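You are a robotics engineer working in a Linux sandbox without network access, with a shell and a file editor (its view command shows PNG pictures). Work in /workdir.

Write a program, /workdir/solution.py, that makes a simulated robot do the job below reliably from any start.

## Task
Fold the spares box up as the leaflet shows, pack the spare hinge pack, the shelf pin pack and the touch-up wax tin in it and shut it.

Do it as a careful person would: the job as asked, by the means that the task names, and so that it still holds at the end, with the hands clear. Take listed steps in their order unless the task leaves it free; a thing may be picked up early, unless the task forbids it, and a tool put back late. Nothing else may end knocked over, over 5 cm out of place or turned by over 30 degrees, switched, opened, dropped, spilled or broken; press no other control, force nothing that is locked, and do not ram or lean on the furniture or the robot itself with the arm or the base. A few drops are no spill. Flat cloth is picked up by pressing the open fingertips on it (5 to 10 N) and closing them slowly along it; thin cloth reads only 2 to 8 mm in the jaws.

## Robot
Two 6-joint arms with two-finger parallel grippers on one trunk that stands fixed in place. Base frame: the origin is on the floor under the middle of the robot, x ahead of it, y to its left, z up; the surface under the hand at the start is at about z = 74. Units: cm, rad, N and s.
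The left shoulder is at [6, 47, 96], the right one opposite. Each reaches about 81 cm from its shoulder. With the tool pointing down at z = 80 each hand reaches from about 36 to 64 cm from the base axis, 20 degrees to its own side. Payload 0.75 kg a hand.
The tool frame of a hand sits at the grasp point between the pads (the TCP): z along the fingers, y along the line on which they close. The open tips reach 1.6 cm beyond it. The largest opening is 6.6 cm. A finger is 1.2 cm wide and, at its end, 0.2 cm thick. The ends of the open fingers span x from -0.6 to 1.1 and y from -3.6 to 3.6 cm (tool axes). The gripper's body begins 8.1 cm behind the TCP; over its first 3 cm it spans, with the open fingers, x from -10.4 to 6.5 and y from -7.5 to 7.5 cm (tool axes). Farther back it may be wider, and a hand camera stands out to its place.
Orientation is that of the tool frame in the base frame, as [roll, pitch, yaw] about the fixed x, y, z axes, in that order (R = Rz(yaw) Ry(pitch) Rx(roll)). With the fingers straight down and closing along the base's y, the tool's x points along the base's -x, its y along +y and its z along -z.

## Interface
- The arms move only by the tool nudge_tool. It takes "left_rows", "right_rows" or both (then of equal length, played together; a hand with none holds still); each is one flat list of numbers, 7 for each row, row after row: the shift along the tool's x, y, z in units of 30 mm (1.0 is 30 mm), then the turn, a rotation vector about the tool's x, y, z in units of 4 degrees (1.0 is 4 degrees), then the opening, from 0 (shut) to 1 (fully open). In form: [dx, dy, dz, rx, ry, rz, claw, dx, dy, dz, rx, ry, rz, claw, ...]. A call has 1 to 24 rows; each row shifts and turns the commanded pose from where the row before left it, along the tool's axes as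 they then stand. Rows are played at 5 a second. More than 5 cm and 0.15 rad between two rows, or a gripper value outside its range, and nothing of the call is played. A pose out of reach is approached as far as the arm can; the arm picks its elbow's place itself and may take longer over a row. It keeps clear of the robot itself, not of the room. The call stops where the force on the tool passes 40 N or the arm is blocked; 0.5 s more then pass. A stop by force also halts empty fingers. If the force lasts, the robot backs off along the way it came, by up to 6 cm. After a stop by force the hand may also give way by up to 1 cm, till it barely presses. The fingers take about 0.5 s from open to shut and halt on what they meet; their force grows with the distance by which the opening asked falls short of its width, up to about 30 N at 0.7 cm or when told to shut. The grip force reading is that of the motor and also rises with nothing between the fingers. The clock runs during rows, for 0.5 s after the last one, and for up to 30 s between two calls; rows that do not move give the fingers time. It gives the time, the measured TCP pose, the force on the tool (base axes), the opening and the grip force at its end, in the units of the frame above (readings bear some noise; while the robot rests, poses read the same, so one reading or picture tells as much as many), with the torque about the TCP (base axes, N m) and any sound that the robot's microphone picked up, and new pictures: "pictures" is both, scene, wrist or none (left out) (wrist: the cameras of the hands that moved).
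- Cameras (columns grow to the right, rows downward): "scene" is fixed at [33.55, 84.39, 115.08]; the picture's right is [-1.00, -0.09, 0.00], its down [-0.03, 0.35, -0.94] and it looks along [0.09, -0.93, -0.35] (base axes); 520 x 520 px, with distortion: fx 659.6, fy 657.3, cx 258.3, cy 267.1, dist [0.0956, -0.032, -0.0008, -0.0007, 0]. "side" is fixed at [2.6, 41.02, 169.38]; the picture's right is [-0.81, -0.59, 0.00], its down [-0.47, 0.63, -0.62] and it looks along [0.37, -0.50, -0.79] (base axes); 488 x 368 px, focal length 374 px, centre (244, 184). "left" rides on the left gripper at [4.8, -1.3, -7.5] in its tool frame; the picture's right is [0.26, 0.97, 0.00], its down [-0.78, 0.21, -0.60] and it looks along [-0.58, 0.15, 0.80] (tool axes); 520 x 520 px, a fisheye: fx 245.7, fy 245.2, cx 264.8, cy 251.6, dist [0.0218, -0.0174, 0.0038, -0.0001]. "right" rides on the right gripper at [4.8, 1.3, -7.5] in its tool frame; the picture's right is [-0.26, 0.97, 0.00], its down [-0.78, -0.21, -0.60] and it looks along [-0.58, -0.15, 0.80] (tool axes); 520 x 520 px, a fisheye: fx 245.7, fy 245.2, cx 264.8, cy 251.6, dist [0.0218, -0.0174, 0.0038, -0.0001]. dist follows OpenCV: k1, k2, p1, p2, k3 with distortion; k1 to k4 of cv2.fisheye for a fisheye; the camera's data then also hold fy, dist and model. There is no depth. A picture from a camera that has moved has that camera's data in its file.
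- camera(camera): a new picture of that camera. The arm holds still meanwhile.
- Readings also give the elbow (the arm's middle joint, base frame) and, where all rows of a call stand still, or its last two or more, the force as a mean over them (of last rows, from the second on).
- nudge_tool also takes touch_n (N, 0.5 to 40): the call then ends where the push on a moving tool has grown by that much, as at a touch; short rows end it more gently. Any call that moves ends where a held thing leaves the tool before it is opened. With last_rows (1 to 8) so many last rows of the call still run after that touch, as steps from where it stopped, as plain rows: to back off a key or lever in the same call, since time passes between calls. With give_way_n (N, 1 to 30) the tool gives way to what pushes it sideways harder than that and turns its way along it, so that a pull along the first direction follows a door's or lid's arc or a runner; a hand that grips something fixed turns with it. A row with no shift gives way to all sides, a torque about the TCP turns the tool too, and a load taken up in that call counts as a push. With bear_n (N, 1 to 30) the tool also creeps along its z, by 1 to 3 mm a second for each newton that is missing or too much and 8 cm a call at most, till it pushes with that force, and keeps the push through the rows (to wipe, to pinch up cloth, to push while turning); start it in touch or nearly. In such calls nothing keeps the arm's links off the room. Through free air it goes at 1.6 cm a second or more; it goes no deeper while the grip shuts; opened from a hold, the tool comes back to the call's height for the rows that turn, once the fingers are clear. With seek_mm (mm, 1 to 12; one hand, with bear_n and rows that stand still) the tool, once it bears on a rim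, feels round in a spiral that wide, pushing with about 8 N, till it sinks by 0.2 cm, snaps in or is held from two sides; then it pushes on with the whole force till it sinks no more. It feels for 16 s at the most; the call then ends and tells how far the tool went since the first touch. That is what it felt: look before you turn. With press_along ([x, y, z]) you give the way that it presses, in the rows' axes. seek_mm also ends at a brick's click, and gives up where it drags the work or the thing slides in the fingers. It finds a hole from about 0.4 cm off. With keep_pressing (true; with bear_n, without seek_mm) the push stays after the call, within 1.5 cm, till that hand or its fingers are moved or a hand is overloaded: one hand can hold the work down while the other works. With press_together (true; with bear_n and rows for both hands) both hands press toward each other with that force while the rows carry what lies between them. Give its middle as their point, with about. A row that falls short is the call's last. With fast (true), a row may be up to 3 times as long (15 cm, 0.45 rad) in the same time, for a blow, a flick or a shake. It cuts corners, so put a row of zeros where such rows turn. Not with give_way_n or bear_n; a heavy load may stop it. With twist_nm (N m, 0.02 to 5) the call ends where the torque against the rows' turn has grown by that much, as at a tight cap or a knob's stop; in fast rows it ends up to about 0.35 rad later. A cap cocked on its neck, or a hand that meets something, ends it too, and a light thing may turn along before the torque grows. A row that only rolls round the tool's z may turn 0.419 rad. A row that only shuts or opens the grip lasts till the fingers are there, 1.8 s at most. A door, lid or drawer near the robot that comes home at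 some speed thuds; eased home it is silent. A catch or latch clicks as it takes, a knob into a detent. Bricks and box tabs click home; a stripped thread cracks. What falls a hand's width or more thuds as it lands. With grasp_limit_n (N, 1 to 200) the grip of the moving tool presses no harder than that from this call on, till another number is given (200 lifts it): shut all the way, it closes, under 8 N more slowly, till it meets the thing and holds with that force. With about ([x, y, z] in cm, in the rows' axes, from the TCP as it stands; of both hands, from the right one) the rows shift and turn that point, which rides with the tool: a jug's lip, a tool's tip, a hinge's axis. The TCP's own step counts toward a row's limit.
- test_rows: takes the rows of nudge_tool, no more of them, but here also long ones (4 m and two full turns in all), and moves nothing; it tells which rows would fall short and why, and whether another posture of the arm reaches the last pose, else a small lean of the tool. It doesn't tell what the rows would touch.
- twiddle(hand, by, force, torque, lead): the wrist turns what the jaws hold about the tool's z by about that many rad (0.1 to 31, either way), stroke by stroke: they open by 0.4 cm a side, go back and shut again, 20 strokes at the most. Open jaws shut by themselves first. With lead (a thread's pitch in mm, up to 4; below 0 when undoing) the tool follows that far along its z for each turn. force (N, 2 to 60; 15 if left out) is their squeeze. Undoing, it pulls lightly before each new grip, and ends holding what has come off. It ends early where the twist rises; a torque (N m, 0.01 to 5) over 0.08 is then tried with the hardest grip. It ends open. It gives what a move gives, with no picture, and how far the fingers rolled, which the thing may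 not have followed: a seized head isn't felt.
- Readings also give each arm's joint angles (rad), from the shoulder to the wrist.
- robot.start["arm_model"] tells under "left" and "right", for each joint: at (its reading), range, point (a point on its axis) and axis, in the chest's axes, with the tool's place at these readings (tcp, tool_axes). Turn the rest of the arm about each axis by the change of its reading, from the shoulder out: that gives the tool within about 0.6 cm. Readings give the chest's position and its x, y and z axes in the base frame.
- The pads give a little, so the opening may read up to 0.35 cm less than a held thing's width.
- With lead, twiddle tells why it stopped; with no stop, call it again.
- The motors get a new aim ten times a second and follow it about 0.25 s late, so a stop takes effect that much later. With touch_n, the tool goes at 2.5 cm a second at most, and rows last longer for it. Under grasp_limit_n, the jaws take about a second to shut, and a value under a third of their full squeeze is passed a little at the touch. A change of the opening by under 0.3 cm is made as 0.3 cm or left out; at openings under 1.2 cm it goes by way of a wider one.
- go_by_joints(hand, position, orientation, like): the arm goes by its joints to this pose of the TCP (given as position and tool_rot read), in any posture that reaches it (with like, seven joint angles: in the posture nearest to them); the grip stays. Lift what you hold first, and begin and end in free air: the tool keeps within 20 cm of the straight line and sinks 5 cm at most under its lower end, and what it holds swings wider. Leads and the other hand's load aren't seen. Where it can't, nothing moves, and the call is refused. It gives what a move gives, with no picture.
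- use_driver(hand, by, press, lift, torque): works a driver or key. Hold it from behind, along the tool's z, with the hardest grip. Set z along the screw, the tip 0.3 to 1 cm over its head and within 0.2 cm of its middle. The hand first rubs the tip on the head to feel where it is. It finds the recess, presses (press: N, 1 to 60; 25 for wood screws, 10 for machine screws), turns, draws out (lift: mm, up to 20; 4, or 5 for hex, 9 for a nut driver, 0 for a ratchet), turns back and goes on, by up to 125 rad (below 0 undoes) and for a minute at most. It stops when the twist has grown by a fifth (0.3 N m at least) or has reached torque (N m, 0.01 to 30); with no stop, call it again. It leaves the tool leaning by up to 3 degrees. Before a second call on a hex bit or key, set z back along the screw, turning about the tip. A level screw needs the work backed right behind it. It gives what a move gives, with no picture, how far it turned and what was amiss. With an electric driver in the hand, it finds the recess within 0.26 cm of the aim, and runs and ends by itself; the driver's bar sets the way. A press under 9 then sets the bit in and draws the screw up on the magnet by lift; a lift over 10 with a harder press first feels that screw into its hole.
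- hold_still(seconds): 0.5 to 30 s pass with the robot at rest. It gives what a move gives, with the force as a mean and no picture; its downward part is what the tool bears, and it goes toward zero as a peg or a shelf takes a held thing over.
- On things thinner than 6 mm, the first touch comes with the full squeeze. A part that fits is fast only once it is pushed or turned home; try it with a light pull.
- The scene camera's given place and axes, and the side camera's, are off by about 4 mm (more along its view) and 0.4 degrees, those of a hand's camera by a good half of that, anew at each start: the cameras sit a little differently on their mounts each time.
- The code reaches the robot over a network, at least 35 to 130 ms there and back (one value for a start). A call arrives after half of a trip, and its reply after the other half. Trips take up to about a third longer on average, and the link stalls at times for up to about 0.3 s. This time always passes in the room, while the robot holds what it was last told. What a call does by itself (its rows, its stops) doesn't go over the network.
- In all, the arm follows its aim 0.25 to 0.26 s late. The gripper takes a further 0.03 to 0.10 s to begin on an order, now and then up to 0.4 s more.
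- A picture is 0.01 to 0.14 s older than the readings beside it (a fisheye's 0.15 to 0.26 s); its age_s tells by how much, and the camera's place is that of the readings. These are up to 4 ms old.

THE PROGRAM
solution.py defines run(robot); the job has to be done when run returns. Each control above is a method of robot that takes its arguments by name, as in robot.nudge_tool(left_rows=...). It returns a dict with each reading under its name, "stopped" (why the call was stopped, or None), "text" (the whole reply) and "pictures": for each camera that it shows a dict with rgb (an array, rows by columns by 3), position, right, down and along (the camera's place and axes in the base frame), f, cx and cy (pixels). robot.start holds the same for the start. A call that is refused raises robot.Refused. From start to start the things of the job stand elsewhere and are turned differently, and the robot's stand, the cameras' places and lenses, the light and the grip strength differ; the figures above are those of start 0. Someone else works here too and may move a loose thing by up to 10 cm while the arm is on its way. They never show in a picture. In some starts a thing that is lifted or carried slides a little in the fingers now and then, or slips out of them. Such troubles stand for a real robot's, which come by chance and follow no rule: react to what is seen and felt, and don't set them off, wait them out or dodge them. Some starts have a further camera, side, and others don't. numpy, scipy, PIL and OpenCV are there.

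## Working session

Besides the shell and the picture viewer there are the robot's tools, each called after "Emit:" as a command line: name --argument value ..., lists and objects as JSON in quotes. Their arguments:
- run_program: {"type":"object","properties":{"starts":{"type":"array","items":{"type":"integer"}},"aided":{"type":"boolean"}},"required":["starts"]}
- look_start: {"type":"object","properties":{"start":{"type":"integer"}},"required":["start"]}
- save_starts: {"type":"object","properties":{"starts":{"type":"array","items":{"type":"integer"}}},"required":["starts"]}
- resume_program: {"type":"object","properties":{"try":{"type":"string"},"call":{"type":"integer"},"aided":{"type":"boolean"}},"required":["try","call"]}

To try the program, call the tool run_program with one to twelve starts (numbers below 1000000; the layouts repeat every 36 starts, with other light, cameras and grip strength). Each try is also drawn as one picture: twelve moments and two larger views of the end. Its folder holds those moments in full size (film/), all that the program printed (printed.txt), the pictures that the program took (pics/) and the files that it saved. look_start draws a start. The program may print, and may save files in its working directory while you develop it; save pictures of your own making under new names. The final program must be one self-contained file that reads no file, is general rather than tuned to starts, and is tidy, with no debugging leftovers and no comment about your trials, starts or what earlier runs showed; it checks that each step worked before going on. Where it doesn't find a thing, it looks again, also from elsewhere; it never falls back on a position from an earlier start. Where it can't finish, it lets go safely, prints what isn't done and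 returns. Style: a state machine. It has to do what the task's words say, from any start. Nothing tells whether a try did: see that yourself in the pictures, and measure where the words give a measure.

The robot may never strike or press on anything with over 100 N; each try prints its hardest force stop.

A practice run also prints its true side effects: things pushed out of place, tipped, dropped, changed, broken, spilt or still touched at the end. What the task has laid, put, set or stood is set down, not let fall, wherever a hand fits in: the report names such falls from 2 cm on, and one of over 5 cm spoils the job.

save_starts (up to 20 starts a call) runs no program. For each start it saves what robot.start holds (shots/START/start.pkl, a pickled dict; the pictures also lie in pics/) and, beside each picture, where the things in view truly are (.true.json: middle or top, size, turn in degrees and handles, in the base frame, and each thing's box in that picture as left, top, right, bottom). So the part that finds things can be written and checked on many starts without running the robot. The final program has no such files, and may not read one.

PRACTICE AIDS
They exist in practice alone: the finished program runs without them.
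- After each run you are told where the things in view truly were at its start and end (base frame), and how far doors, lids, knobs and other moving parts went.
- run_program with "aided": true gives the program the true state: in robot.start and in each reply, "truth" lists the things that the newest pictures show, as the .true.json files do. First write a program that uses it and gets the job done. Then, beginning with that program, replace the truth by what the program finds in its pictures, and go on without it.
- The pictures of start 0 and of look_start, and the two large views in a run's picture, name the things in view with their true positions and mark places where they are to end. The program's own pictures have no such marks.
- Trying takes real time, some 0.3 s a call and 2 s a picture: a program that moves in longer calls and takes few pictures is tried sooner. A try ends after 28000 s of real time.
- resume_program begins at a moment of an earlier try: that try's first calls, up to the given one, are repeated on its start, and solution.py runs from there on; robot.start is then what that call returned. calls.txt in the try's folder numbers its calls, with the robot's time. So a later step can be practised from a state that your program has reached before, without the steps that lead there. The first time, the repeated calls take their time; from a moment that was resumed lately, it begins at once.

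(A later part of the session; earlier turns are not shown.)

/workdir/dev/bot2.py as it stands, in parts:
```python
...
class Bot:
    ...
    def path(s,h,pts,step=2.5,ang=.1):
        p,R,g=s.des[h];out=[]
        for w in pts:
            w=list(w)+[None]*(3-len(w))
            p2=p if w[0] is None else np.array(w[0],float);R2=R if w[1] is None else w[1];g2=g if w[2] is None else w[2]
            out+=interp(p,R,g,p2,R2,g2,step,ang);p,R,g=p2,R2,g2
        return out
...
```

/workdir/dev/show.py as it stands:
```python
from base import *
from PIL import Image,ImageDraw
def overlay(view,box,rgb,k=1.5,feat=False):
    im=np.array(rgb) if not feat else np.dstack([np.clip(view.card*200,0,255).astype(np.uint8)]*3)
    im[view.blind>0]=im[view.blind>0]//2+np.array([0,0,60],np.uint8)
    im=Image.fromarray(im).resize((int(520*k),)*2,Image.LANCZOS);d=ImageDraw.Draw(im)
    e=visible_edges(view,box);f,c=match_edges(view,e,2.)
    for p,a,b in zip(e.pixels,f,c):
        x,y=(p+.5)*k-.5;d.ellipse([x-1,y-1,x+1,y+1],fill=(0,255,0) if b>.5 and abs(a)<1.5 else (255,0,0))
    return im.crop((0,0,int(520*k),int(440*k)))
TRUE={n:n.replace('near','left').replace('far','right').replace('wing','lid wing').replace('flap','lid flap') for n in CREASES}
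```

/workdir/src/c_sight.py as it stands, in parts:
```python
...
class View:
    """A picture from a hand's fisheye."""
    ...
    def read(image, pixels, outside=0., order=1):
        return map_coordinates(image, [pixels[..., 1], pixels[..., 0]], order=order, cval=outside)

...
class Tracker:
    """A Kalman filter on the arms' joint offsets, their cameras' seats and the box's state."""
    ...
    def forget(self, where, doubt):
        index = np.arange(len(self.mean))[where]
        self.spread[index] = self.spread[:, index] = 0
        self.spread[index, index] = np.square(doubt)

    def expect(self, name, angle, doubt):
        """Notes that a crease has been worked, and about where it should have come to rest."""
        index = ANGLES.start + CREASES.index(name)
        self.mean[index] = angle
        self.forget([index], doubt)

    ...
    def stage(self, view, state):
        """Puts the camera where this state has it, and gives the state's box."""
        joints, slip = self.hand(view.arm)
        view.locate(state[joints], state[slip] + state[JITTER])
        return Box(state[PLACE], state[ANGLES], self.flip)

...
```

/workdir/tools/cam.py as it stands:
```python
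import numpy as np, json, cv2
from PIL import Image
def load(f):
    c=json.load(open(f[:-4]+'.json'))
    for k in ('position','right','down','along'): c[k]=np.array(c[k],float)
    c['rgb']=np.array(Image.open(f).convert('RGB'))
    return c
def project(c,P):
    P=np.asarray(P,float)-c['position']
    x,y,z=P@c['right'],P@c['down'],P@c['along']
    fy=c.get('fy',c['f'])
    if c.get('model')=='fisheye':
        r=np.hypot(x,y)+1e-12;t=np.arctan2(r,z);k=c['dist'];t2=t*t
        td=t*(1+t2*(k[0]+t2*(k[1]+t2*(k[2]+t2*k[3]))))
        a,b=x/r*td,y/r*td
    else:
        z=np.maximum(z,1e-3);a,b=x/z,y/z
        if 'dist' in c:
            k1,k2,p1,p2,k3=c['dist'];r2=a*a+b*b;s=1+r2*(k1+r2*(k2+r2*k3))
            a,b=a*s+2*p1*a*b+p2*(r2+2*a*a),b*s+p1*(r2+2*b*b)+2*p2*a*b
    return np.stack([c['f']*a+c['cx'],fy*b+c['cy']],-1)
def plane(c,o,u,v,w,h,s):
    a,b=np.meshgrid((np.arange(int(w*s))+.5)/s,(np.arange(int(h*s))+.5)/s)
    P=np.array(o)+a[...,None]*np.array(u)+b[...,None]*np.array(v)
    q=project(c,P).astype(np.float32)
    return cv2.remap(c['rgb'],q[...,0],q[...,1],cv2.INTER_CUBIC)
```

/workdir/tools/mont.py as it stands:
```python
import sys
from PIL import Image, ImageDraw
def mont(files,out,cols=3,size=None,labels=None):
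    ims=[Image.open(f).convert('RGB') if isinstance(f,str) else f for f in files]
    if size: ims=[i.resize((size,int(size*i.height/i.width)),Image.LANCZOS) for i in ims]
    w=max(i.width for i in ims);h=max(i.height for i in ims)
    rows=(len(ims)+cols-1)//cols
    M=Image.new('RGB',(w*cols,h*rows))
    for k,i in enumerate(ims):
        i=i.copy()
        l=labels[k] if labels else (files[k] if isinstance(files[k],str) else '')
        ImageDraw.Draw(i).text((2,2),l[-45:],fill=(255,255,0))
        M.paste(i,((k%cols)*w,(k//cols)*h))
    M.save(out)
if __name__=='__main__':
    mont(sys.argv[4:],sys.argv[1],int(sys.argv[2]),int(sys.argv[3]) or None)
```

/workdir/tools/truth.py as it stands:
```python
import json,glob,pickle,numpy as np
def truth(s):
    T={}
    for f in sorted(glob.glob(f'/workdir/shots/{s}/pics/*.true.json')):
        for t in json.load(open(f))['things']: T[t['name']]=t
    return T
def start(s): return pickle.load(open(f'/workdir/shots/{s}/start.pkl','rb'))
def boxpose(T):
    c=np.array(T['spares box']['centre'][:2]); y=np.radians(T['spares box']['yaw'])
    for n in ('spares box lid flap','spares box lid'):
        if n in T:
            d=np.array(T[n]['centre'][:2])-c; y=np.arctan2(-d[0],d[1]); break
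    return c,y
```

```bash
cd /workdir; cat dev/job2.py
```

```text
from job1 import *
import job1
SIDES={'right side':((9.65,-4),(1,0),(0,-1),5.33),'left side':((-9.65,-4),(-1,0),(0,-1),5.33),'lid flap':((0,30.27),(0,1),(-1,0),4.43),'right lid wing':((9.2,23.5),(1,0),(0,1),4.5),'left lid wing':((-9.2,23.5),(-1,0),(0,1),4.5),'inner wall':((0,-14.65),(0,-1),(-1,0),4.95)}
class Job(job1.Job):
    def st(s,arm,name):
        print(f"[{arm.width:.2f} {arm.squeeze:.0f}N {s.spy.T[name]['now']:.0f}]",end='')
    def touch(s,arm,v):
        cam=(0,-1 if arm is s.front else 1)
        s.rig.swing(arm,s.hand(0,v,6,cam,w=0),rest=3);s.rig.go(arm,s.hand(0,v,1.2,cam,w=0),rest=0);s.rig.go(arm,s.hand(0,v,-.6,cam,w=0),step=.3,rest=2)
        dz=arm.pose.p[2]-74.28;arm.hand+=dz;print(arm.name,'dz',round(dz,2));s.rig.go(arm,s.hand(0,v,6,cam,w=OPEN))
    def straddle(s,arm,c,edge,gap,w,roll,press):
        rig=s.rig
        rig.go(arm,c.outer(c.at(edge+gap,arm.aim.p[2]-74),roll,w),c.outer(c.at(edge+gap,1.5),roll,w),step=1.2,rest=0)
        rig.go(arm,c.outer(c.at(edge+gap,.6),roll,w),step=.3);rig.settle(arm,c.out)
        pivot=c.at(edge+gap-w,.2);rig.go(arm,c.inner(pivot,roll,w),step=.2,rest=0);arm.load=-press*Z;arm.trim=0*Z
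        return pivot
    def leave(s,arm,c,w):
        arm.load=0*Z;s.rig.play({arm:[arm.aim]*2+[arm.aim._replace(w=w)]*2+[arm.aim._replace(p=arm.aim.p+Z*k*.5,w=OPEN) for k in(1,2,3)]},rest=0)
        s.rig.go(arm,c.mid(c.at(.5,8),0,OPEN),step=1.5,rest=3)
    def lift(s,arm,c,name,rest):
        rig=s.rig;edge=c.length*cos(rest)+.14*sin(rest);w=OPEN;gap=min(.6,(w-edge)*.32);r0=-3 if rest<3 else -2.2
        pivot=s.straddle(arm,c,edge,gap,w,r0,22)
        rig.play({arm:[c.inner(pivot,r0,w)]*4+[c.inner(pivot,a,w-gap*min(k,2)/2,w-.4*k) for k,a in((1,-2.4),(1,-2.2),(2,-1.8),(2,-1.4),(3,-1),(3,-.4),(4,.5),(4,2))]},rest=0,grasp_limit_n=10)
        w=arm.width;pivot=arm.aim.p-c.dir(2)*w/2;top=32 if rest<3 else 52
        rig.play({arm:[c.inner(pivot,a,w,0) for a in span(2,top,4)]},rest=0);s.st(arm,name)
        rig.play({arm:[c.inner(pivot,a,w,arm.width-.6) for a in span(top,max(top-33,8),6)]},rest=0)
        s.leave(arm,c,min(OPEN,w+.7))
    def crease(s,arm,c,name,rest,target,dwell=0):
        rig=s.rig;L=c.length;edge=L*cos(rest)+CARD/2*sin(rest);w=min(OPEN,edge+.6+L-1.1);h=L*sin(rest)
        pivot=s.straddle(arm,c,edge,.6,w,-1.5,20);d=w-edge-.6
        def width(a,r): return d*cos(r)+L*cos(a-r)+CARD/2*sin(a-r) if a-r<90 else (d*sin(a)+CARD/2)/sin(a-r)
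        top=45 if d<L-2 else 38
        plan=[(r+np.degrees(np.arcsin(min(.87,(h+d*sin(r))/L))),r) for r in span(0,top,4)]
        if rest>55: plan=[(rest+(top+60-rest)*r/top,r) for a,r in plan]
        plan+=[(a,top) for a in span(plan[-1][0],target,5)]
        path=[c.inner(pivot,-1.5,w)]*3+[c.inner(pivot,0,x) for x in span(w,w-.6,.3)]+[c.inner(pivot,r,width(a,r),max(0,width(a,r)-.5-.4*a/160)) for a,r in plan]
        rig.play({arm:path},rest=2,grasp_limit_n=30);print(f'd={d:.1f} plan {width(*plan[-1]):.1f}',end='');s.st(arm,name)
        if dwell: s.spy.hold_still(seconds=dwell);print('dwell',end='');s.st(arm,name)
        w1=width(*plan[-1]);w2=min(OPEN,d+2.5)
        rig.play({arm:[c.inner(pivot,top*min(1,2-2*t),w1+min(1,1.5*t)*(w2-w1)) for t in span(0,1,.08)]},rest=0)
        s.leave(arm,c,w2)
    def flange(s,arm,name,want=85,target=160,dwell=0,tries=9):
        args=SIDES[name];c=Crease(s.box,*args);s.rig.swing(arm,c.mid(c.at(1.5,8),0,OPEN),rest=3);print(name,end=' ')
        for k in range(tries):
            s.spy.camera(camera=arm.name);s.truth();c=Crease(s.box,*args);a=s.box.angle[name];print(f' {a:.0f}',end='')
            if a>want or k==tries-1:break
            if a<28: s.lift(arm,c,name,a)
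            else: s.crease(arm,c,name,a,target if a>55 else 135,dwell)
        s.spy.say()
    def hold(s,arm,u,v,lean=25,press=18):
        cam=(0,1 if arm is s.front else -1);at=lambda z:s.hand(u,v,z+.6*sin(lean),cam,-lean,0)
        s.rig.swing(arm,at(9),rest=1);s.rig.go(arm,at(1.2),step=1.5,rest=0);s.rig.go(arm,at(.28),step=.3,rest=0);s.rig.bear(arm,-press*Z)
    def clamp(s,arm,su,v,lean=25,press=16,roll=0):
        sv=1 if arm is s.front else -1;R=axes(-Z*cos(lean)+s.box.way(0,sv)*sin(lean),s.box.way(0,sv))
        at=lambda z,w:Pose(s.box.at(su*9.65,v,z+.6*sin(lean)),R,w)
        s.rig.swing(arm,at(8,4),rest=1);s.rig.go(arm,at(1.2,4),step=1.5,rest=0);s.rig.go(arm,at(.8,4),at(.8,0),rest=1,grasp_limit_n=200);s.rig.go(arm,at(.28,0),step=.3,rest=0);s.rig.bear(arm,-press*Z)
    def unclamp(s,arm):
        s.rig.bear(arm,0*Z);s.rig.grip(arm,3);s.rig.shift(arm,9*Z,step=1.5,rest=0)
    def ear2(s,arm,su,sv,top,lean=12,dwell=0):
        rig=s.rig;name=f"{'left' if su<0 else 'right'} {'front' if sv<0 else 'back'} ear";rest=s.box.angle[name]
        def at(t):
            k=1.15*abs(cos(t))+1.2*abs(sin(t))+.14;a=3.8*sin(t)-k*cos(t);b=-3.8*cos(t)-k*sin(t)
            return s.hand(su*(9.65-a),sv*(8.32-b),3.3,(0,-sv),-lean,0)
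        t0=rest-20;p=at(t0);rig.swing(arm,p._replace(p=np.r_[p.p[:2],82]),rest=0);rig.go(arm,p,step=1.2,rest=0)
        for t in(max(100,t0+10),top):
            arm.load=3*s.box.way(-su*cos(t-15),-sv*sin(t-15));rig.play({arm:[at(t) for t in span(t0,t,6)]},rest=1);s.st(arm,name);t0=t
        if dwell: s.spy.hold_still(seconds=dwell)
        arm.load=0*Z;rig.play({arm:[at(t) for t in span(top,65,8)]},rest=0);rig.shift(arm,(82-arm.aim.p[2])*Z,rest=3);s.look(arm,'ear')
    def wall(s,arm,passes='123',dx=0,dz=0):
        rig=s.rig;c=Crease(s.box,(0,-8.65),(0,-1),(-1,0),0);c.origin=c.at(dx,dz)
        def show(): print(' '.join(f"{s.spy.T[n]['now']:.0f}" for n in('front wall','wall top','inner wall')),f'{arm.width:.1f} {arm.squeeze:.0f}N',np.round(s.box.R.T@(arm.pose.p-arm.aim.p),1)[1:],end=' | ')
        d=lambda a:np.array([cos(a),sin(a)]);arc=lambda r,a:np.array([0,.14])+r*d(a)
        def tip(fw,top,inn,r): return arc(5.33,fw)+.67*d(fw+top)+r*d(fw+top+inn)+.14*d(fw+top+inn-90)
        def key(xz,roll,out=None,w=0,less=0):
            if out is not None:w=min(OPEN,(out-xz[0])/cos(roll))
            return c.inner(c.at(*xz),roll,w,max(0,w-less))
        def run(*legs):
            for load,keys in legs:
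                arm.load=-load*Z;rig.go(arm,*keys,step=.7,angle=4,rest=0,grasp_limit_n=200);show()
            print()
        if '1' in passes:
            A=s.box.angle;ex=6+4.95*cos(A['inner wall']+A['wall top'])
            p=key((ex+1.3,.5),-32);rig.swing(arm,p._replace(p=p.p+6*Z),rest=0);rig.go(arm,p,step=1.2,rest=0)
            run((0,[key((ex-.6,.5),-32)]+[key(arc(np.interp(a,[0,105],[9.7,8.1]),a),-32) for a in(15,30,45,60,75,90,105)]),(0,[key(arc(8.8,80),-32),key(arc(8,45),-32)]))
        mid=lambda r,a,roll,w:c.mid(c.at(*arc(r,a)),roll,w)
        if '2' in passes:
            run((0,[key((8.5,7),-25),key((8.5,10.5),-20),c.mid(c.at(6.2,10),-20,5),mid(4.6,42,-20,4),mid(4.6,42,-20,2),mid(4.6,45,-20,0),mid(4.6,45,-19,0)]),(0,[mid(4.8,35,0,0),mid(5,25,20,0)]),(3,[mid(5.1,17,35,0),mid(5.1,15,48,0)]))
            s.spy.hold_still(seconds=8)
            run((0,[mid(5.3,26,15,0),mid(5.5,28,15,5)]))
        out=lambda xz,roll,w,less=0:c.outer(c.at(*xz),roll,w)._replace(w=w-less)
        if '3' in passes:
            run((0,[out((7.2,2.2),0,6.6),out((6,1.8),-25,6.6)]+[out(arc(4.7,a)+.14*d(a-90),np.interp(a,[30,85],[-25,-40]),6.6) for a in(25,45,60,75,88)]),
                (0,[out((.2,4.8),-40,4.2),out((.14,4.8),-20,3.8)]),(2,[out((.14,4.6),0,3.4,.1)]),(2,[out((.2,2.5),0,3.3)]),(0,[out((.2,.75),0,3.3)]),(0,[out((.14,.75),0,2.4,.3)]),(0,[out((.14,.75),0,1,1)]))
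            rig.grip(arm,0,rest=3);show()
            print([l for l in rig.heard.split('\n') if 'click' in l])
            rig.go(arm,c.mid(c.at(-.33,.8),0,3),rest=2);show();rig.go(arm,arm.aim._replace(p=arm.aim.p+7*Z),step=1,rest=3);s.look(arm,'wall')
    def release(s,arm):
        s.rig.bear(arm,0*Z);s.rig.shift(arm,9*Z,step=1.5,rest=0)
    def push(s,arm,name,top,lean=12,dwell=0):
        rig=s.rig;uv,out,cam,L=SIDES[name];c=Crease(s.box,uv,out,(0,1 if arm is s.front else -1),L);rest=s.box.angle[name];w=6.5;r=3.9
        R=axes(-Z*cos(lean)+c.camera*sin(lean),c.camera)
        def pad(x,z): return Pose(c.at(x-w/2,z),R,w)
        def at(a):
            if a<=90: return pad(L*cos(a)+.14*sin(a),max(.7,L*sin(a)-np.interp(a,[30,90],[2,L-r-.14])))
            return pad(r*cos(a)+.14*sin(a),.14+r*sin(a)-.14*cos(a))
        p=at(rest);p=p._replace(p=p.p+c.out*.9)
        rig.swing(arm,p._replace(p=np.r_[p.p[:2],82]));rig.go(arm,p,step=1.2,rest=0)
        rig.play({arm:glide(p,[at(rest)],.4)+[at(a) for a in span(rest,top-12,5)]},rest=0)
        arm.load=6*c.dir(top+90);rig.play({arm:[at(a) for a in span(top-12,top,3)]},rest=2);rig.settle(arm,c.dir(top+90),.1);s.st(arm,name)
        if dwell: s.spy.hold_still(seconds=dwell)
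        s.st(arm,name)
        arm.load=arm.trim=0*Z;rig.play({arm:[at(a) for a in span(top,75,7)]},rest=0);rig.shift(arm,(82-arm.aim.p[2])*Z,rest=3);s.look(arm,'pushed')
    def ear(s,arm,su,sv,top,lean=8):
        rig=s.rig;name=f"{'left' if su<0 else 'right'} {'front' if sv<0 else 'back'} ear";rest=s.box.angle[name]
        def pose(a,b,w,z=2.8): return s.hand(su*(9.65-a+w/2),sv*(8.32-b),z,(0,-sv),-lean,w)
        def at(t):
            k=.65*abs(cos(t))+1.5*abs(sin(t))+.14;a=3.6*sin(t)-k*cos(t)-.65;b=-3.6*cos(t)-k*sin(t)
            return pose(a,b,max(1.3,a+.9))
        t0=rest-20;p=at(t0);rig.swing(arm,p._replace(p=np.r_[p.p[:2],82]));rig.go(arm,p,step=1.2,rest=0)
        rig.play({arm:[at(t) for t in span(t0,110,6)]},rest=0);s.st(arm,name)
        w=6*sin(top)+.28;rig.go(arm,pose(3.3,5.3,4.2),step=.6,rest=0);s.st(arm,name)
        rig.play({arm:[pose(w-.14,5.3,w)]},rest=3);s.st(arm,name)
        rig.go(arm,pose(3.3,5.3,4.2),at(110),at(90),at(70),step=1,rest=0);rig.shift(arm,(82-arm.aim.p[2])*Z,rest=3);s.look(arm,'ear')
    def drag(s,x,y,yaw=0):
        rig=s.rig;hands=((s.front,-4,(0,-1)),(s.back,20,(0,1)))
        at=lambda z:{a:s.hand(0,v,z,cam,12,0) for a,v,cam in hands}
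        rig.play({a:a.sweep(p) for a,p in at(8).items()},rest=3);s.look(s.front)
        rig.play({a:glide(a.aim,[p]) for a,p in at(1.2).items()},rest=0)
        for a,v,c in hands:a.load=-8*Z
        rig.play({a:glide(a.aim,[p],.3) for a,p in at(.3).items()},rest=1)
        o,y0=s.box.origin,s.box.yaw;goal=np.array([x,y,74.]);paths={a:[] for a,v,c in hands}
        for t in span(0,1,1/max(np.linalg.norm(goal-o)/.8,abs(yaw-y0)/2)):
            s.box.origin=o+t*(goal-o);s.box.yaw=y0+t*(yaw-y0)
            for a,p in at(.3).items():paths[a].append(p)
        for a in paths: way=paths[a][-1].p-a.aim.p;a.load=-8*Z+4*way/max(1,np.linalg.norm(way))
        rig.play(paths,rest=2)
        for a in paths:a.load=0*Z
        rig.play({a:[a.aim]*3+glide(a.aim,[p],1) for a,p in at(8).items()},rest=3);s.look(s.front,'dragged')
    def joints(s,arm,pose):
        job1.Job.joints(s,arm,pose);arm.meant=arm.angles+arm.offset
    def sounds(s):
        h=[l for l in s.rig.heard.split('\n') if l and not l.startswith(('left','right','chest','time'))];s.rig.heard='';return h
    def tamp(s,arm,press=22):
        rig=s.rig;at=lambda z:s.hand(0,-8.2,z,(0,-1));rig.swing(arm,at(9),rest=2);rig.go(arm,at(6.2),step=1);rig.settle(arm,s.box.way(0,1));rig.go(arm,at(5.6),step=.3)
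        for f in(8,15,press):
            rig.bear(arm,-f*Z);rig.grip(arm,OPEN);print(f,s.spy.angles(),arm.pose.p[2],s.sounds())
        rig.bear(arm,0*Z);arm.trim=0*Z;rig.go(arm,at(10),step=1,rest=3);s.look(arm)
    def slide(s,arm,x,y,yaw):
        rig=s.rig;at=lambda z,w:s.hand(0,-8.33,z,(-1,0),0,w)
        rig.swing(arm,at(9,3.5),rest=2);s.look(arm);rig.go(arm,at(3,3.5),step=1.2,rest=0);rig.grip(arm,0,rest=2,grasp_limit_n=200)
        o,y0=s.box.origin,s.box.yaw;goal=np.array([x,y,74.]);path=[]
        for t in span(0,1,1/max(np.linalg.norm(goal-o)/1.2,abs(yaw-y0)/3)):
            s.box.origin=o+t*(goal-o);s.box.yaw=y0+t*(yaw-y0);path.append(at(3,0))
        rig.play({arm:path},rest=2);rig.go(arm,at(3,3.5));rig.go(arm,at(9,3.5),rest=3);s.look(arm,'slid')
    def push2(s,arm,name,top,cam,lean=12,dwell=0):
        rig=s.rig;uv,out,_,L=SIDES[name];c=Crease(s.box,uv,out,cam,L);rest=s.box.angle[name];w=6.5;r=L-1.2
        R=axes(-Z*cos(lean)+c.camera*sin(lean),c.camera)
        def pad(x,z): return Pose(c.at(x-w/2,z),R,w)
        def at(a):
            if a<=90: return pad(L*cos(a)+.14*sin(a),max(.7,L*sin(a)-np.interp(a,[30,90],[2,L-r-.14])))
            return pad(r*cos(a)+.14*sin(a),.14+r*sin(a)-.14*cos(a))
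        p=at(rest);p=p._replace(p=p.p+c.out*.9)
        rig.swing(arm,p._replace(p=np.r_[p.p[:2],82]));rig.go(arm,p,step=1.2,rest=0)
        rig.play({arm:glide(p,[at(rest)],.4)+[at(a) for a in span(rest,top-12,5)]},rest=0)
        arm.load=3*c.dir(top+90);rig.play({arm:[at(a) for a in span(top-12,top,3)]},rest=2);rig.settle(arm,c.dir(top+90),.1);s.st(arm,name)
        if dwell: s.spy.hold_still(seconds=dwell)
        arm.load=arm.trim=0*Z;rig.play({arm:[at(a) for a in span(top,75,7)]},rest=0);rig.shift(arm,(82-arm.aim.p[2])*Z,rest=3);s.look(arm,'pushed')
    def lidshow(s,arm):
        print(' '.join(f"{s.spy.T[n]['now']:.0f}" for n in('back wall','lid','lid flap','left lid wing','right lid wing')),np.round(s.box.R.T@(arm.pose.p-arm.aim.p),1)[1:],*s.sounds(),end=' | ')
    def lidlift(s,arm,top=50):
        rig=s.rig;c=Crease(s.box,(0,8.65),(0,1),(-1,0),0)
        at=lambda a,w,up=0:c.mid(c.origin+21.35*c.dir(a)+(2.2+up)*c.dir(a+90),5+a*.6,w)
        rig.swing(arm,at(0,4,6),rest=1);rig.go(arm,at(0,4),step=1.2,rest=0);rig.grip(arm,0,rest=2,grasp_limit_n=200)
        rig.play({arm:[at(a,0) for a in span(0,top,3)]});s.lidshow(arm);s.spy.hold_still(seconds=6)
        rig.play({arm:[at(a,0) for a in span(top,20,4)]});rig.go(arm,at(20,5),at(20,5,6),rest=3);s.lidshow(arm);s.look(arm,'lifted')
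    def lidpose(s,x,z,lean):
        return Pose(s.box.at(0,8.65+x,z),axes(-Z*cos(lean)-s.box.way(0,1)*sin(lean),s.box.way(-1,0)),0)
    def lidraise(s,arm,top=92,R=16.3):
        rig=s.rig;a0=s.box.angle['back wall']+s.box.angle['lid']*.75;zc=21.6*sin(a0);xc=21.6*cos(a0)
        lean=60;z=max(zc-2.5,2.3)
        rig.swing(arm,s.lidpose(xc+4,z+9,lean));rig.go(arm,s.lidpose(xc+4,z,lean),s.lidpose(xc-1.5,z,lean),step=1.2);s.lidshow(arm)
        a1=np.degrees(np.arctan2(z,xc-1.5));r1=np.hypot(z,xc-1.5)
        at=lambda a:s.lidpose(*(np.interp(a,[a1,60],[r1,R])*np.array([cos(a),sin(a)])+.2*np.array([sin(a),-cos(a)])+[0,.14]),np.interp(a,[a1,25,50,90],[60,68,68,50]))
        for a,b in((a1,35),(35,60),(60,top)): rig.play({arm:[at(t) for t in span(a,b,4)]});s.lidshow(arm)
        s.spy.hold_still(seconds=10)
        rig.play({arm:[at(t) for t in span(top,45,5)]});rig.shift(arm,s.box.way(0,4,-2),rest=3);s.lidshow(arm);s.look(arm,'raised')
    def shut(s,arm,r=11):
        rig=s.rig
        at=lambda b,l,lean:s.lidpose(5.3*cos(b)+r*cos(b+l)+.2*sin(b+l),.14+5.3*sin(b)+r*sin(b+l)-.2*cos(b+l),lean)
        rig.play({arm:[at(b,0,np.interp(b,[50,90],[68,50])) for b in span(45,89,4)]});s.lidshow(arm)
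        for a,b in((0,30),(30,55),(55,70),(70,80),(80,90)):
            rig.play({arm:[at(89,l,50-l*.22) for l in span(a,b,4)]});s.lidshow(arm)
        rig.bear(arm,-6*Z);s.spy.hold_still(seconds=20);s.lidshow(arm);rig.bear(arm,0*Z)
        for k in(1,2,3): rig.shift(arm,k*Z,step=.5,rest=4);s.lidshow(arm)
    def brace(s,arm,press=12,lean=42):
        at=lambda z:s.hand(0,-8.75,z,(0,1),-lean,0)
        s.rig.swing(arm,at(10),rest=1);s.rig.go(arm,at(6.8),step=1.2,rest=0);s.rig.go(arm,at(5.9),step=.3,rest=0);s.rig.bear(arm,-press*Z)
    def shut2(s,arm,F,r=11,dwell=25):
        rig=s.rig
        at=lambda b,l,lean:s.lidpose(5.3*cos(b)+r*cos(b+l)+.2*sin(b+l),.14+5.3*sin(b)+r*sin(b+l)-.2*cos(b+l),lean)
        lid=lambda a,b:[at(89,l,50-l*.22) for l in span(a,b,3)]
        rig.play({arm:[at(b,0,np.interp(b,[50,90],[68,50])) for b in span(45,89,4)]+lid(0,55)});s.lidshow(arm)
        tuck=lambda v,z:s.hand(0,v-.8,z,(0,1),-45,0)
        rig.bear(F,0*Z);rig.go(F,tuck(-9.5,7),tuck(-10.5,7),step=.6)
        rig.play({arm:lid(55,69)});s.lidshow(arm);s.look(F)
        rig.go(F,tuck(-7.0,7),step=.5,rest=2);s.lidshow(F)
        rig.play({arm:lid(69,80),F:[tuck(v,7) for v in(-7,-7,-7.2,-7.4)]},rest=2);s.lidshow(arm)
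        rig.go(F,tuck(-10.5,7.5),step=.6);rig.play({arm:lid(80,91)});s.lidshow(arm)
        rig.bear(arm,-6*Z);s.lidshow(arm);s.spy.hold_still(seconds=dwell);s.lidshow(arm);rig.bear(arm,0*Z)
        rig.shift(arm,7*Z,step=.5,rest=4);s.lidshow(arm);s.spy.hold_still(seconds=20);s.lidshow(arm);rig.shift(F,6*Z,rest=3);s.look(F)
    def scoop(s,arm,x0,z0,top=92,R=16.3):
        rig=s.rig;z=max(z0-2.5,.45);lean=min(62,46+5*z)
        rig.swing(arm,s.lidpose(x0+2,z+9,lean));rig.go(arm,s.lidpose(x0+2,z,lean),s.lidpose(x0-1,z,lean),step=1.2)
        a1=np.degrees(np.arctan2(z,x0-1));r1=np.hypot(z,x0-1)
        at=lambda a:s.lidpose(*(np.interp(a,[a1,a1+12,65],[r1,r1-2,R])*np.array([cos(a),sin(a)])+.2*np.array([sin(a),-cos(a)])+[0,.14]),np.interp(a,[a1,a1+12,50,90],[lean,66,66,50]))
        for a,b in((a1,35),(35,60),(60,top)): rig.play({arm:[at(t) for t in span(a,b,3)]},rest=2);s.lidshow(arm)
        return at
    def backwall(s,arm):
        rig=s.rig;f=s.box.angle['lid flap'];at=s.scoop(arm,21.62+4.43*cos(f),4.43*sin(f));s.spy.hold_still(seconds=3)
        rig.play({arm:[at(t) for t in span(92,38,5)]});rig.shift(arm,s.box.way(0,9,0),rest=0);rig.swing(arm,s.lidpose(10,28,0),rest=3);s.look(arm,'up')
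        a0=s.box.angle['back wall']+s.box.angle['lid']*.75+8
        at=lambda a:s.lidpose(20*cos(a),.3+20*sin(a),0)
        rig.go(arm,s.lidpose(20*cos(a0),28,0),at(a0),rest=0);rig.play({arm:[at(a) for a in span(a0,0,4)]});s.lidshow(arm);s.spy.hold_still(seconds=15)
        rig.play({arm:[at(a) for a in span(0,40,5)]},rest=3);s.look(arm,'laid')
    def lidlift2(s,arm,top=40):
        rig=s.rig;c=Crease(s.box,(0,8.65),(0,1),(-1,0),0);A=s.box.angle;f=A['lid flap'];a0=A['back wall']+.75*A['lid']
        at=lambda a,w,up=0:c.mid(c.origin+21.62*c.dir(a)+(2.4+up)*c.dir(a+f),a+f-90,w)
        rig.swing(arm,at(a0,4,6),rest=1);rig.go(arm,at(a0,4),step=1.2,rest=0);rig.grip(arm,0,rest=2,grasp_limit_n=200)
        rig.play({arm:[at(a,0) for a in span(a0,top,3)]});s.lidshow(arm);s.spy.hold_still(seconds=6)
        rig.play({arm:[at(a,0) for a in span(top,25,4)]});rig.go(arm,at(25,5),at(25,5,6),rest=3);s.look(arm,'lifted')
    def shut3(s,arm,F,r=9.5,dwell=10):
        rig=s.rig;A=s.box.angle;a0=A['back wall']+.75*A['lid'];s.scoop(arm,21.62*cos(a0),21.62*sin(a0),89,5.3+r);s.spy.hold_still(seconds=20)
        at=lambda b,l,lean:s.lidpose(5.3*cos(b)+r*cos(b+l)+.2*sin(b+l),.14+5.3*sin(b)+r*sin(b+l)-.2*cos(b+l),lean)
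        lid=lambda a,b:[at(89,l,50-l*.22) for l in span(a,b,3)]
        rig.play({arm:lid(0,50)});s.lidshow(arm)
        tuck=lambda v,z:s.hand(0,v-.8,z,(0,1),-45,0)
        rig.bear(F,0*Z);rig.go(F,tuck(-9.5,7),tuck(-11.5,8.5),step=.6)
        rig.play({arm:lid(50,70)});s.lidshow(arm);s.look(F)
        rig.go(F,tuck(-9,7.8),step=.5,rest=2);s.lidshow(F);rig.go(F,tuck(-7.0,7.5),step=.5,rest=2);s.lidshow(F)
        rig.play({arm:lid(70,82),F:[tuck(v,7.2) for v in(-7,-7,-7.2,-7.4)]},rest=2);s.lidshow(arm)
        rig.go(F,tuck(-10.5,7.5),step=.6);rig.play({arm:lid(82,91)});s.lidshow(arm)
        rig.bear(arm,-6*Z);s.lidshow(arm);s.spy.hold_still(seconds=dwell);s.lidshow(arm);rig.bear(arm,0*Z)
        rig.shift(arm,8*Z,step=.5,rest=4);s.lidshow(arm);s.spy.hold_still(seconds=20);s.lidshow(arm);rig.shift(F,6*Z,rest=3);s.look(F)
    def pack(s,arm,name,u,v):
        rig=s.rig;t=s.spy.T[name];p=np.r_[t['centre'][:2],74.6];out=unit(np.r_[(p-arm.shoulder)[:2],0]);best=None
        for y in ([t['yaw'],t['yaw']+180] if 'tin' not in name else range(0,360,30)):
            for sv in(1,-1):
                a=Pose(p,axes(-Z,spin(Z,y)@X),OPEN);b=s.hand(u,v,.9,(0,sv),-sv*np.sign(-arm.shoulder[1])*0,0)
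                qs=[arm.inverse(a),arm.inverse(b)]
                if all(q is not None for q in qs):
                    c=abs(qs[0][5])+abs(qs[1][5])
                    if best is None or c<best[0]:best=c,a,b
        c,a,b=best;up=lambda p,z:p._replace(p=p.p+z*Z)
        rig.swing(arm,up(a,12),rest=1);rig.go(arm,up(a,3),rest=0);rig.go(arm,a,step=.8);rig.grip(arm,0,rest=4,grasp_limit_n=20);w=arm.width;print(name,w,arm.squeeze,end=' ')
        a=a._replace(w=0);rig.go(arm,up(a,12),rest=0,carrying=True);rig.swing(arm,up(b,12),carrying=True);rig.go(arm,up(b,1),rest=2,carrying=True);print(arm.pose.p-arm.aim.p,end=' ')
        rig.go(arm,b,step=.3,carrying=True);rig.grip(arm,w+.9,rest=3);rig.shift(arm,12*Z,step=1.5,rest=3);s.look(arm);t=s.spy.T[name];print(s.box.R.T@(t['centre']-s.box.origin))
    def tuck(s,arm,F,r=9.5,dwell=10,l0=70):
        rig=s.rig;d=lambda a:np.array([cos(a),sin(a)]);A=s.box.angle
        at=lambda b,l,lean:s.lidpose(5.3*cos(b)+r*cos(b+l)+.2*sin(b+l),.14+5.3*sin(b)+r*sin(b+l)-.2*cos(b+l),lean)
        lid=lambda l:at(89,l,50-l*.22)
        def tip(l,f,rho):
            v,z=np.array([8.65,5.44])+16.32*d(90+l)+rho*d(90+l+f)+.14*d(l+f)-.3
            return s.hand(0,v,max(z,6.6),(0,1),-45,0)
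        off=l0-A['lid'];f0=A['lid flap'];rig.play({arm:[lid(l) for l in span(l0,70+off,3)]});s.lidshow(arm)
        rig.go(F,tip(70,f0-22,3),step=.7)
        for a,b in((f0-22,85),(85,116)): rig.play({F:[tip(70,f,3) for f in span(a,b,7)]},rest=2);s.lidshow(F)
        ls=span(70,78,2)
        rig.play({arm:[lid(l+off) for l in ls],F:[tip(l,116-(l-70)*.6,3-(l-70)*.15) for l in ls]},rest=2);s.lidshow(arm)
        rig.shift(F,s.box.way(0,-3.5,1),step=.6);rig.play({arm:[lid(l) for l in span(78+off,92,3)]});s.lidshow(arm)
        rig.bear(arm,-6*Z);s.lidshow(arm);s.spy.hold_still(seconds=dwell);s.lidshow(arm);rig.bear(arm,0*Z)
        rig.shift(arm,10*Z,step=.5,rest=4);s.lidshow(arm);s.spy.hold_still(seconds=20);s.lidshow(arm);rig.shift(F,6*Z,rest=3);s.look(F)
    def tuck(s,arm,F,r=9.5,dwell=10,l0=70):
        rig=s.rig;d=lambda a:np.array([cos(a),sin(a)]);A=s.box.angle
        at=lambda b,l,lean:s.lidpose(5.3*cos(b)+r*cos(b+l)+.2*sin(b+l),.14+5.3*sin(b)+r*sin(b+l)-.2*cos(b+l),lean)
        lid=lambda l:at(89,l,50-l*.22);tip=lambda v,z:s.hand(0,v-.4,z-.4,(0,1),-45,0)
        off=l0-A['lid']
        rig.go(F,tip(-11,9),step=.7)
        for k in((-8.5,9.1),(-7,9.4),(-5.8,9.7)): rig.go(F,tip(*k),step=.5,rest=2);s.lidshow(F)
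        for a,b in((66,73),(73,80)):
            ls=span(a,b,2)
            rig.play({arm:[lid(l+off) for l in ls],F:[tip(np.interp(l,[66,80],[-5.8,-6.6]),np.interp(l,[66,80],[9.7,7.1])) for l in ls]},rest=2);s.lidshow(arm)
        rig.shift(F,s.box.way(0,-3.5,1),step=.6);rig.play({arm:[lid(l) for l in span(80+off,92,3)]});s.lidshow(arm)
        rig.bear(arm,-6*Z);s.lidshow(arm);s.spy.hold_still(seconds=dwell);s.lidshow(arm);rig.bear(arm,0*Z)
        rig.shift(arm,10*Z,step=.5,rest=4);s.lidshow(arm);s.spy.hold_still(seconds=20);s.lidshow(arm);rig.shift(F,6*Z,rest=3);s.look(F)
    def shut4(s,arm,F,dwell=10,g0=22):
        rig=s.rig;H=np.array([0,5.44]);w=6.5
        def at(g,r,lean,w):
            x,z=H+r*np.array([-cos(g),sin(g)])+.14*np.array([sin(g),cos(g)])+w/2*np.array([cos(lean),-sin(lean)])
            return s.lidpose(x,z,lean)._replace(w=w)
        def lid(g):
            lean=np.interp(g,[0,22,90],[22,35,50]);return at(g,min(5.8,(w*cos(lean)-.14)/cos(g)) if g>22 else (w*cos(lean)-.14)/cos(g),lean,w)
        rig.go(arm,at(90,5.8,50,0),lid(90),step=1);rig.play({arm:[lid(g) for g in span(90,45,4)]});s.lidshow(arm)
        horn=lambda v,z=6.9:s.hand(0,v-.55,z,(0,1),-26,0)
        rig.bear(F,0*Z);rig.go(F,s.hand(0,-9.5,7,(0,1),-42,0),horn(-11),step=.6)
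        rig.play({arm:[lid(g) for g in span(45,g0,3)]},rest=3);s.lidshow(arm);s.look(F)
        for k in(-9,-8,-6.9): rig.go(F,horn(k),step=.4,rest=2);s.lidshow(F)
        for a,b in((g0,16),(16,10)):
            gs=span(a,b,2);rig.play({arm:[lid(g) for g in gs],F:[horn(np.interp(g,[10,16,22],[-7.5,-7.1,-6.9])) for g in gs]},rest=2);s.lidshow(arm)
        rig.shift(F,s.box.way(0,-3.5,1),step=.6);rig.play({arm:[lid(g) for g in span(10,-3,2)]});s.lidshow(arm)
        s.spy.hold_still(seconds=dwell);s.lidshow(arm)
        rig.shift(arm,s.box.way(0,.8,1),step=.5,rest=0);rig.shift(arm,10*Z,step=1,rest=4);s.lidshow(arm);s.spy.hold_still(seconds=20);s.lidshow(arm);rig.shift(F,6*Z,rest=3);s.look(F)
    def shut5(s,arm,F,dwell=10,g0=22):
        rig=s.rig;H=np.array([0,5.44]);w=6.5;s.look(F);off=g0-(90-s.box.angle['lid'])
        def at(g,r,lean,w):
            x,z=H+r*np.array([-cos(g),sin(g)])+.14*np.array([sin(g),cos(g)])+w/2*np.array([cos(lean),-sin(lean)])
            return s.lidpose(x,z,lean)._replace(w=w)
        def lid(g):
            lean=np.interp(g,[0,22,90],[22,35,50]);return at(g+off,(w*cos(lean)-.14)/cos(g),lean,w)
        tip=lambda v,z:s.hand(0,v-.4,z-.4,(0,1),-45,0)
        rig.go(F,tip(-11.5,9));rig.play({arm:[lid(g) for g in span(g0-off,24,2)]},rest=3);s.lidshow(arm)
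        for k in((-8.5,9),(-7,9),(-5.8,9)): rig.go(F,tip(*k),step=.5,rest=2);s.lidshow(F)
        s.look(F)
        for a,b in((24,17),(17,11)):
            gs=span(a,b,2);rig.play({arm:[lid(g) for g in gs],F:[tip(np.interp(g,[11,24],[-6.6,-5.8]),np.interp(g,[11,24],[7.1,9])) for g in gs]},rest=2);s.lidshow(arm)
        rig.shift(F,s.box.way(0,-3.5,1),step=.6);rig.play({arm:[lid(g) for g in span(11,-2,2)]});s.lidshow(arm)
        s.spy.hold_still(seconds=dwell);s.lidshow(arm)
        rig.shift(arm,s.box.way(0,.8,1),step=.5,rest=0);rig.shift(arm,10*Z,step=1,rest=4);s.lidshow(arm);s.spy.hold_still(seconds=20);s.lidshow(arm);rig.shift(F,6*Z,rest=3);s.look(F)
```

```bash
cd /workdir; cat > /tmp/ov.py <<'E'
import sys,time;sys.path[:0]=['/workdir/dev','/workdir/tools']
from show import *
from cam import load
from mont import mont
import truth
D=[d for d in pickle.load(open('/workdir/v/D.pkl','rb')) if 'start35' in d['f']]
st=truth.start(35);arms={n:Arm(n,st) for n in('left','right')};T=Tracker(arms.values());tones={};show=list(map(int,sys.argv[1:]));ims=[];L=[]
for k,d in enumerate(D):
    if k>8 and k not in show:continue
    pic=load(d['f']);arm=arms['left' if 'left' in d['f'] else 'right'];arm.read(d['r'])
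    v=View(arm,pic,tones.get(arm.name));tones[arm.name]=v.tones
    tr=np.array([d['T'].get(TRUE[n],{'now':0})['now'] for n in CREASES]);b=d['T']['spares box'];pl=np.array([*b['centre'][:2],b['yaw']])
    for n,a in zip(CREASES,tr):T.expect(n,a,.15)
    T.mean[PLACE]=pl;T.forget(PLACE,[.05,.05,.4]);seen=T.see(v)
    if k in show:
        box=T.stage(v,T.mean);ims.append(overlay(v,box,pic['rgb'],1.3));L.append(f'{k} {T.quality:.2f}');print(k,d['f'][14:],pl,tr.round())
mont(ims,'/workdir/v/m.png',2,None,labels=L)
E
python3 /tmp/ov.py 23 55 90 130
```

```text
23 024_start35/pics/117_left.png [36.1 -6.7 -9. ] [ 0.  0. -0. -0.  0.  0.  0.  1.  0.  0.  0.  1.  0.  0.]
55 027_start35/pics/280_right.png [38.6 -4.5 -4. ] [  0.   1.  28.  -0.   0.  25.   0.  13.   0.   0.  86.  16. -12. -12.]
90 037_start35/pics/366_right.png [40.8 -5.4 -3. ] [  0.   2.  27.   0.  -0.  25.  90.  14.  83. -25.  91.  16.  81. -22.]
130 047_start35/pics/527_left.png [ 39.7 -10.8   1. ] [90. 80. 99. -0.  0. 25. 90. 33. 90. 88. 90. 35. 90. 86.]
```

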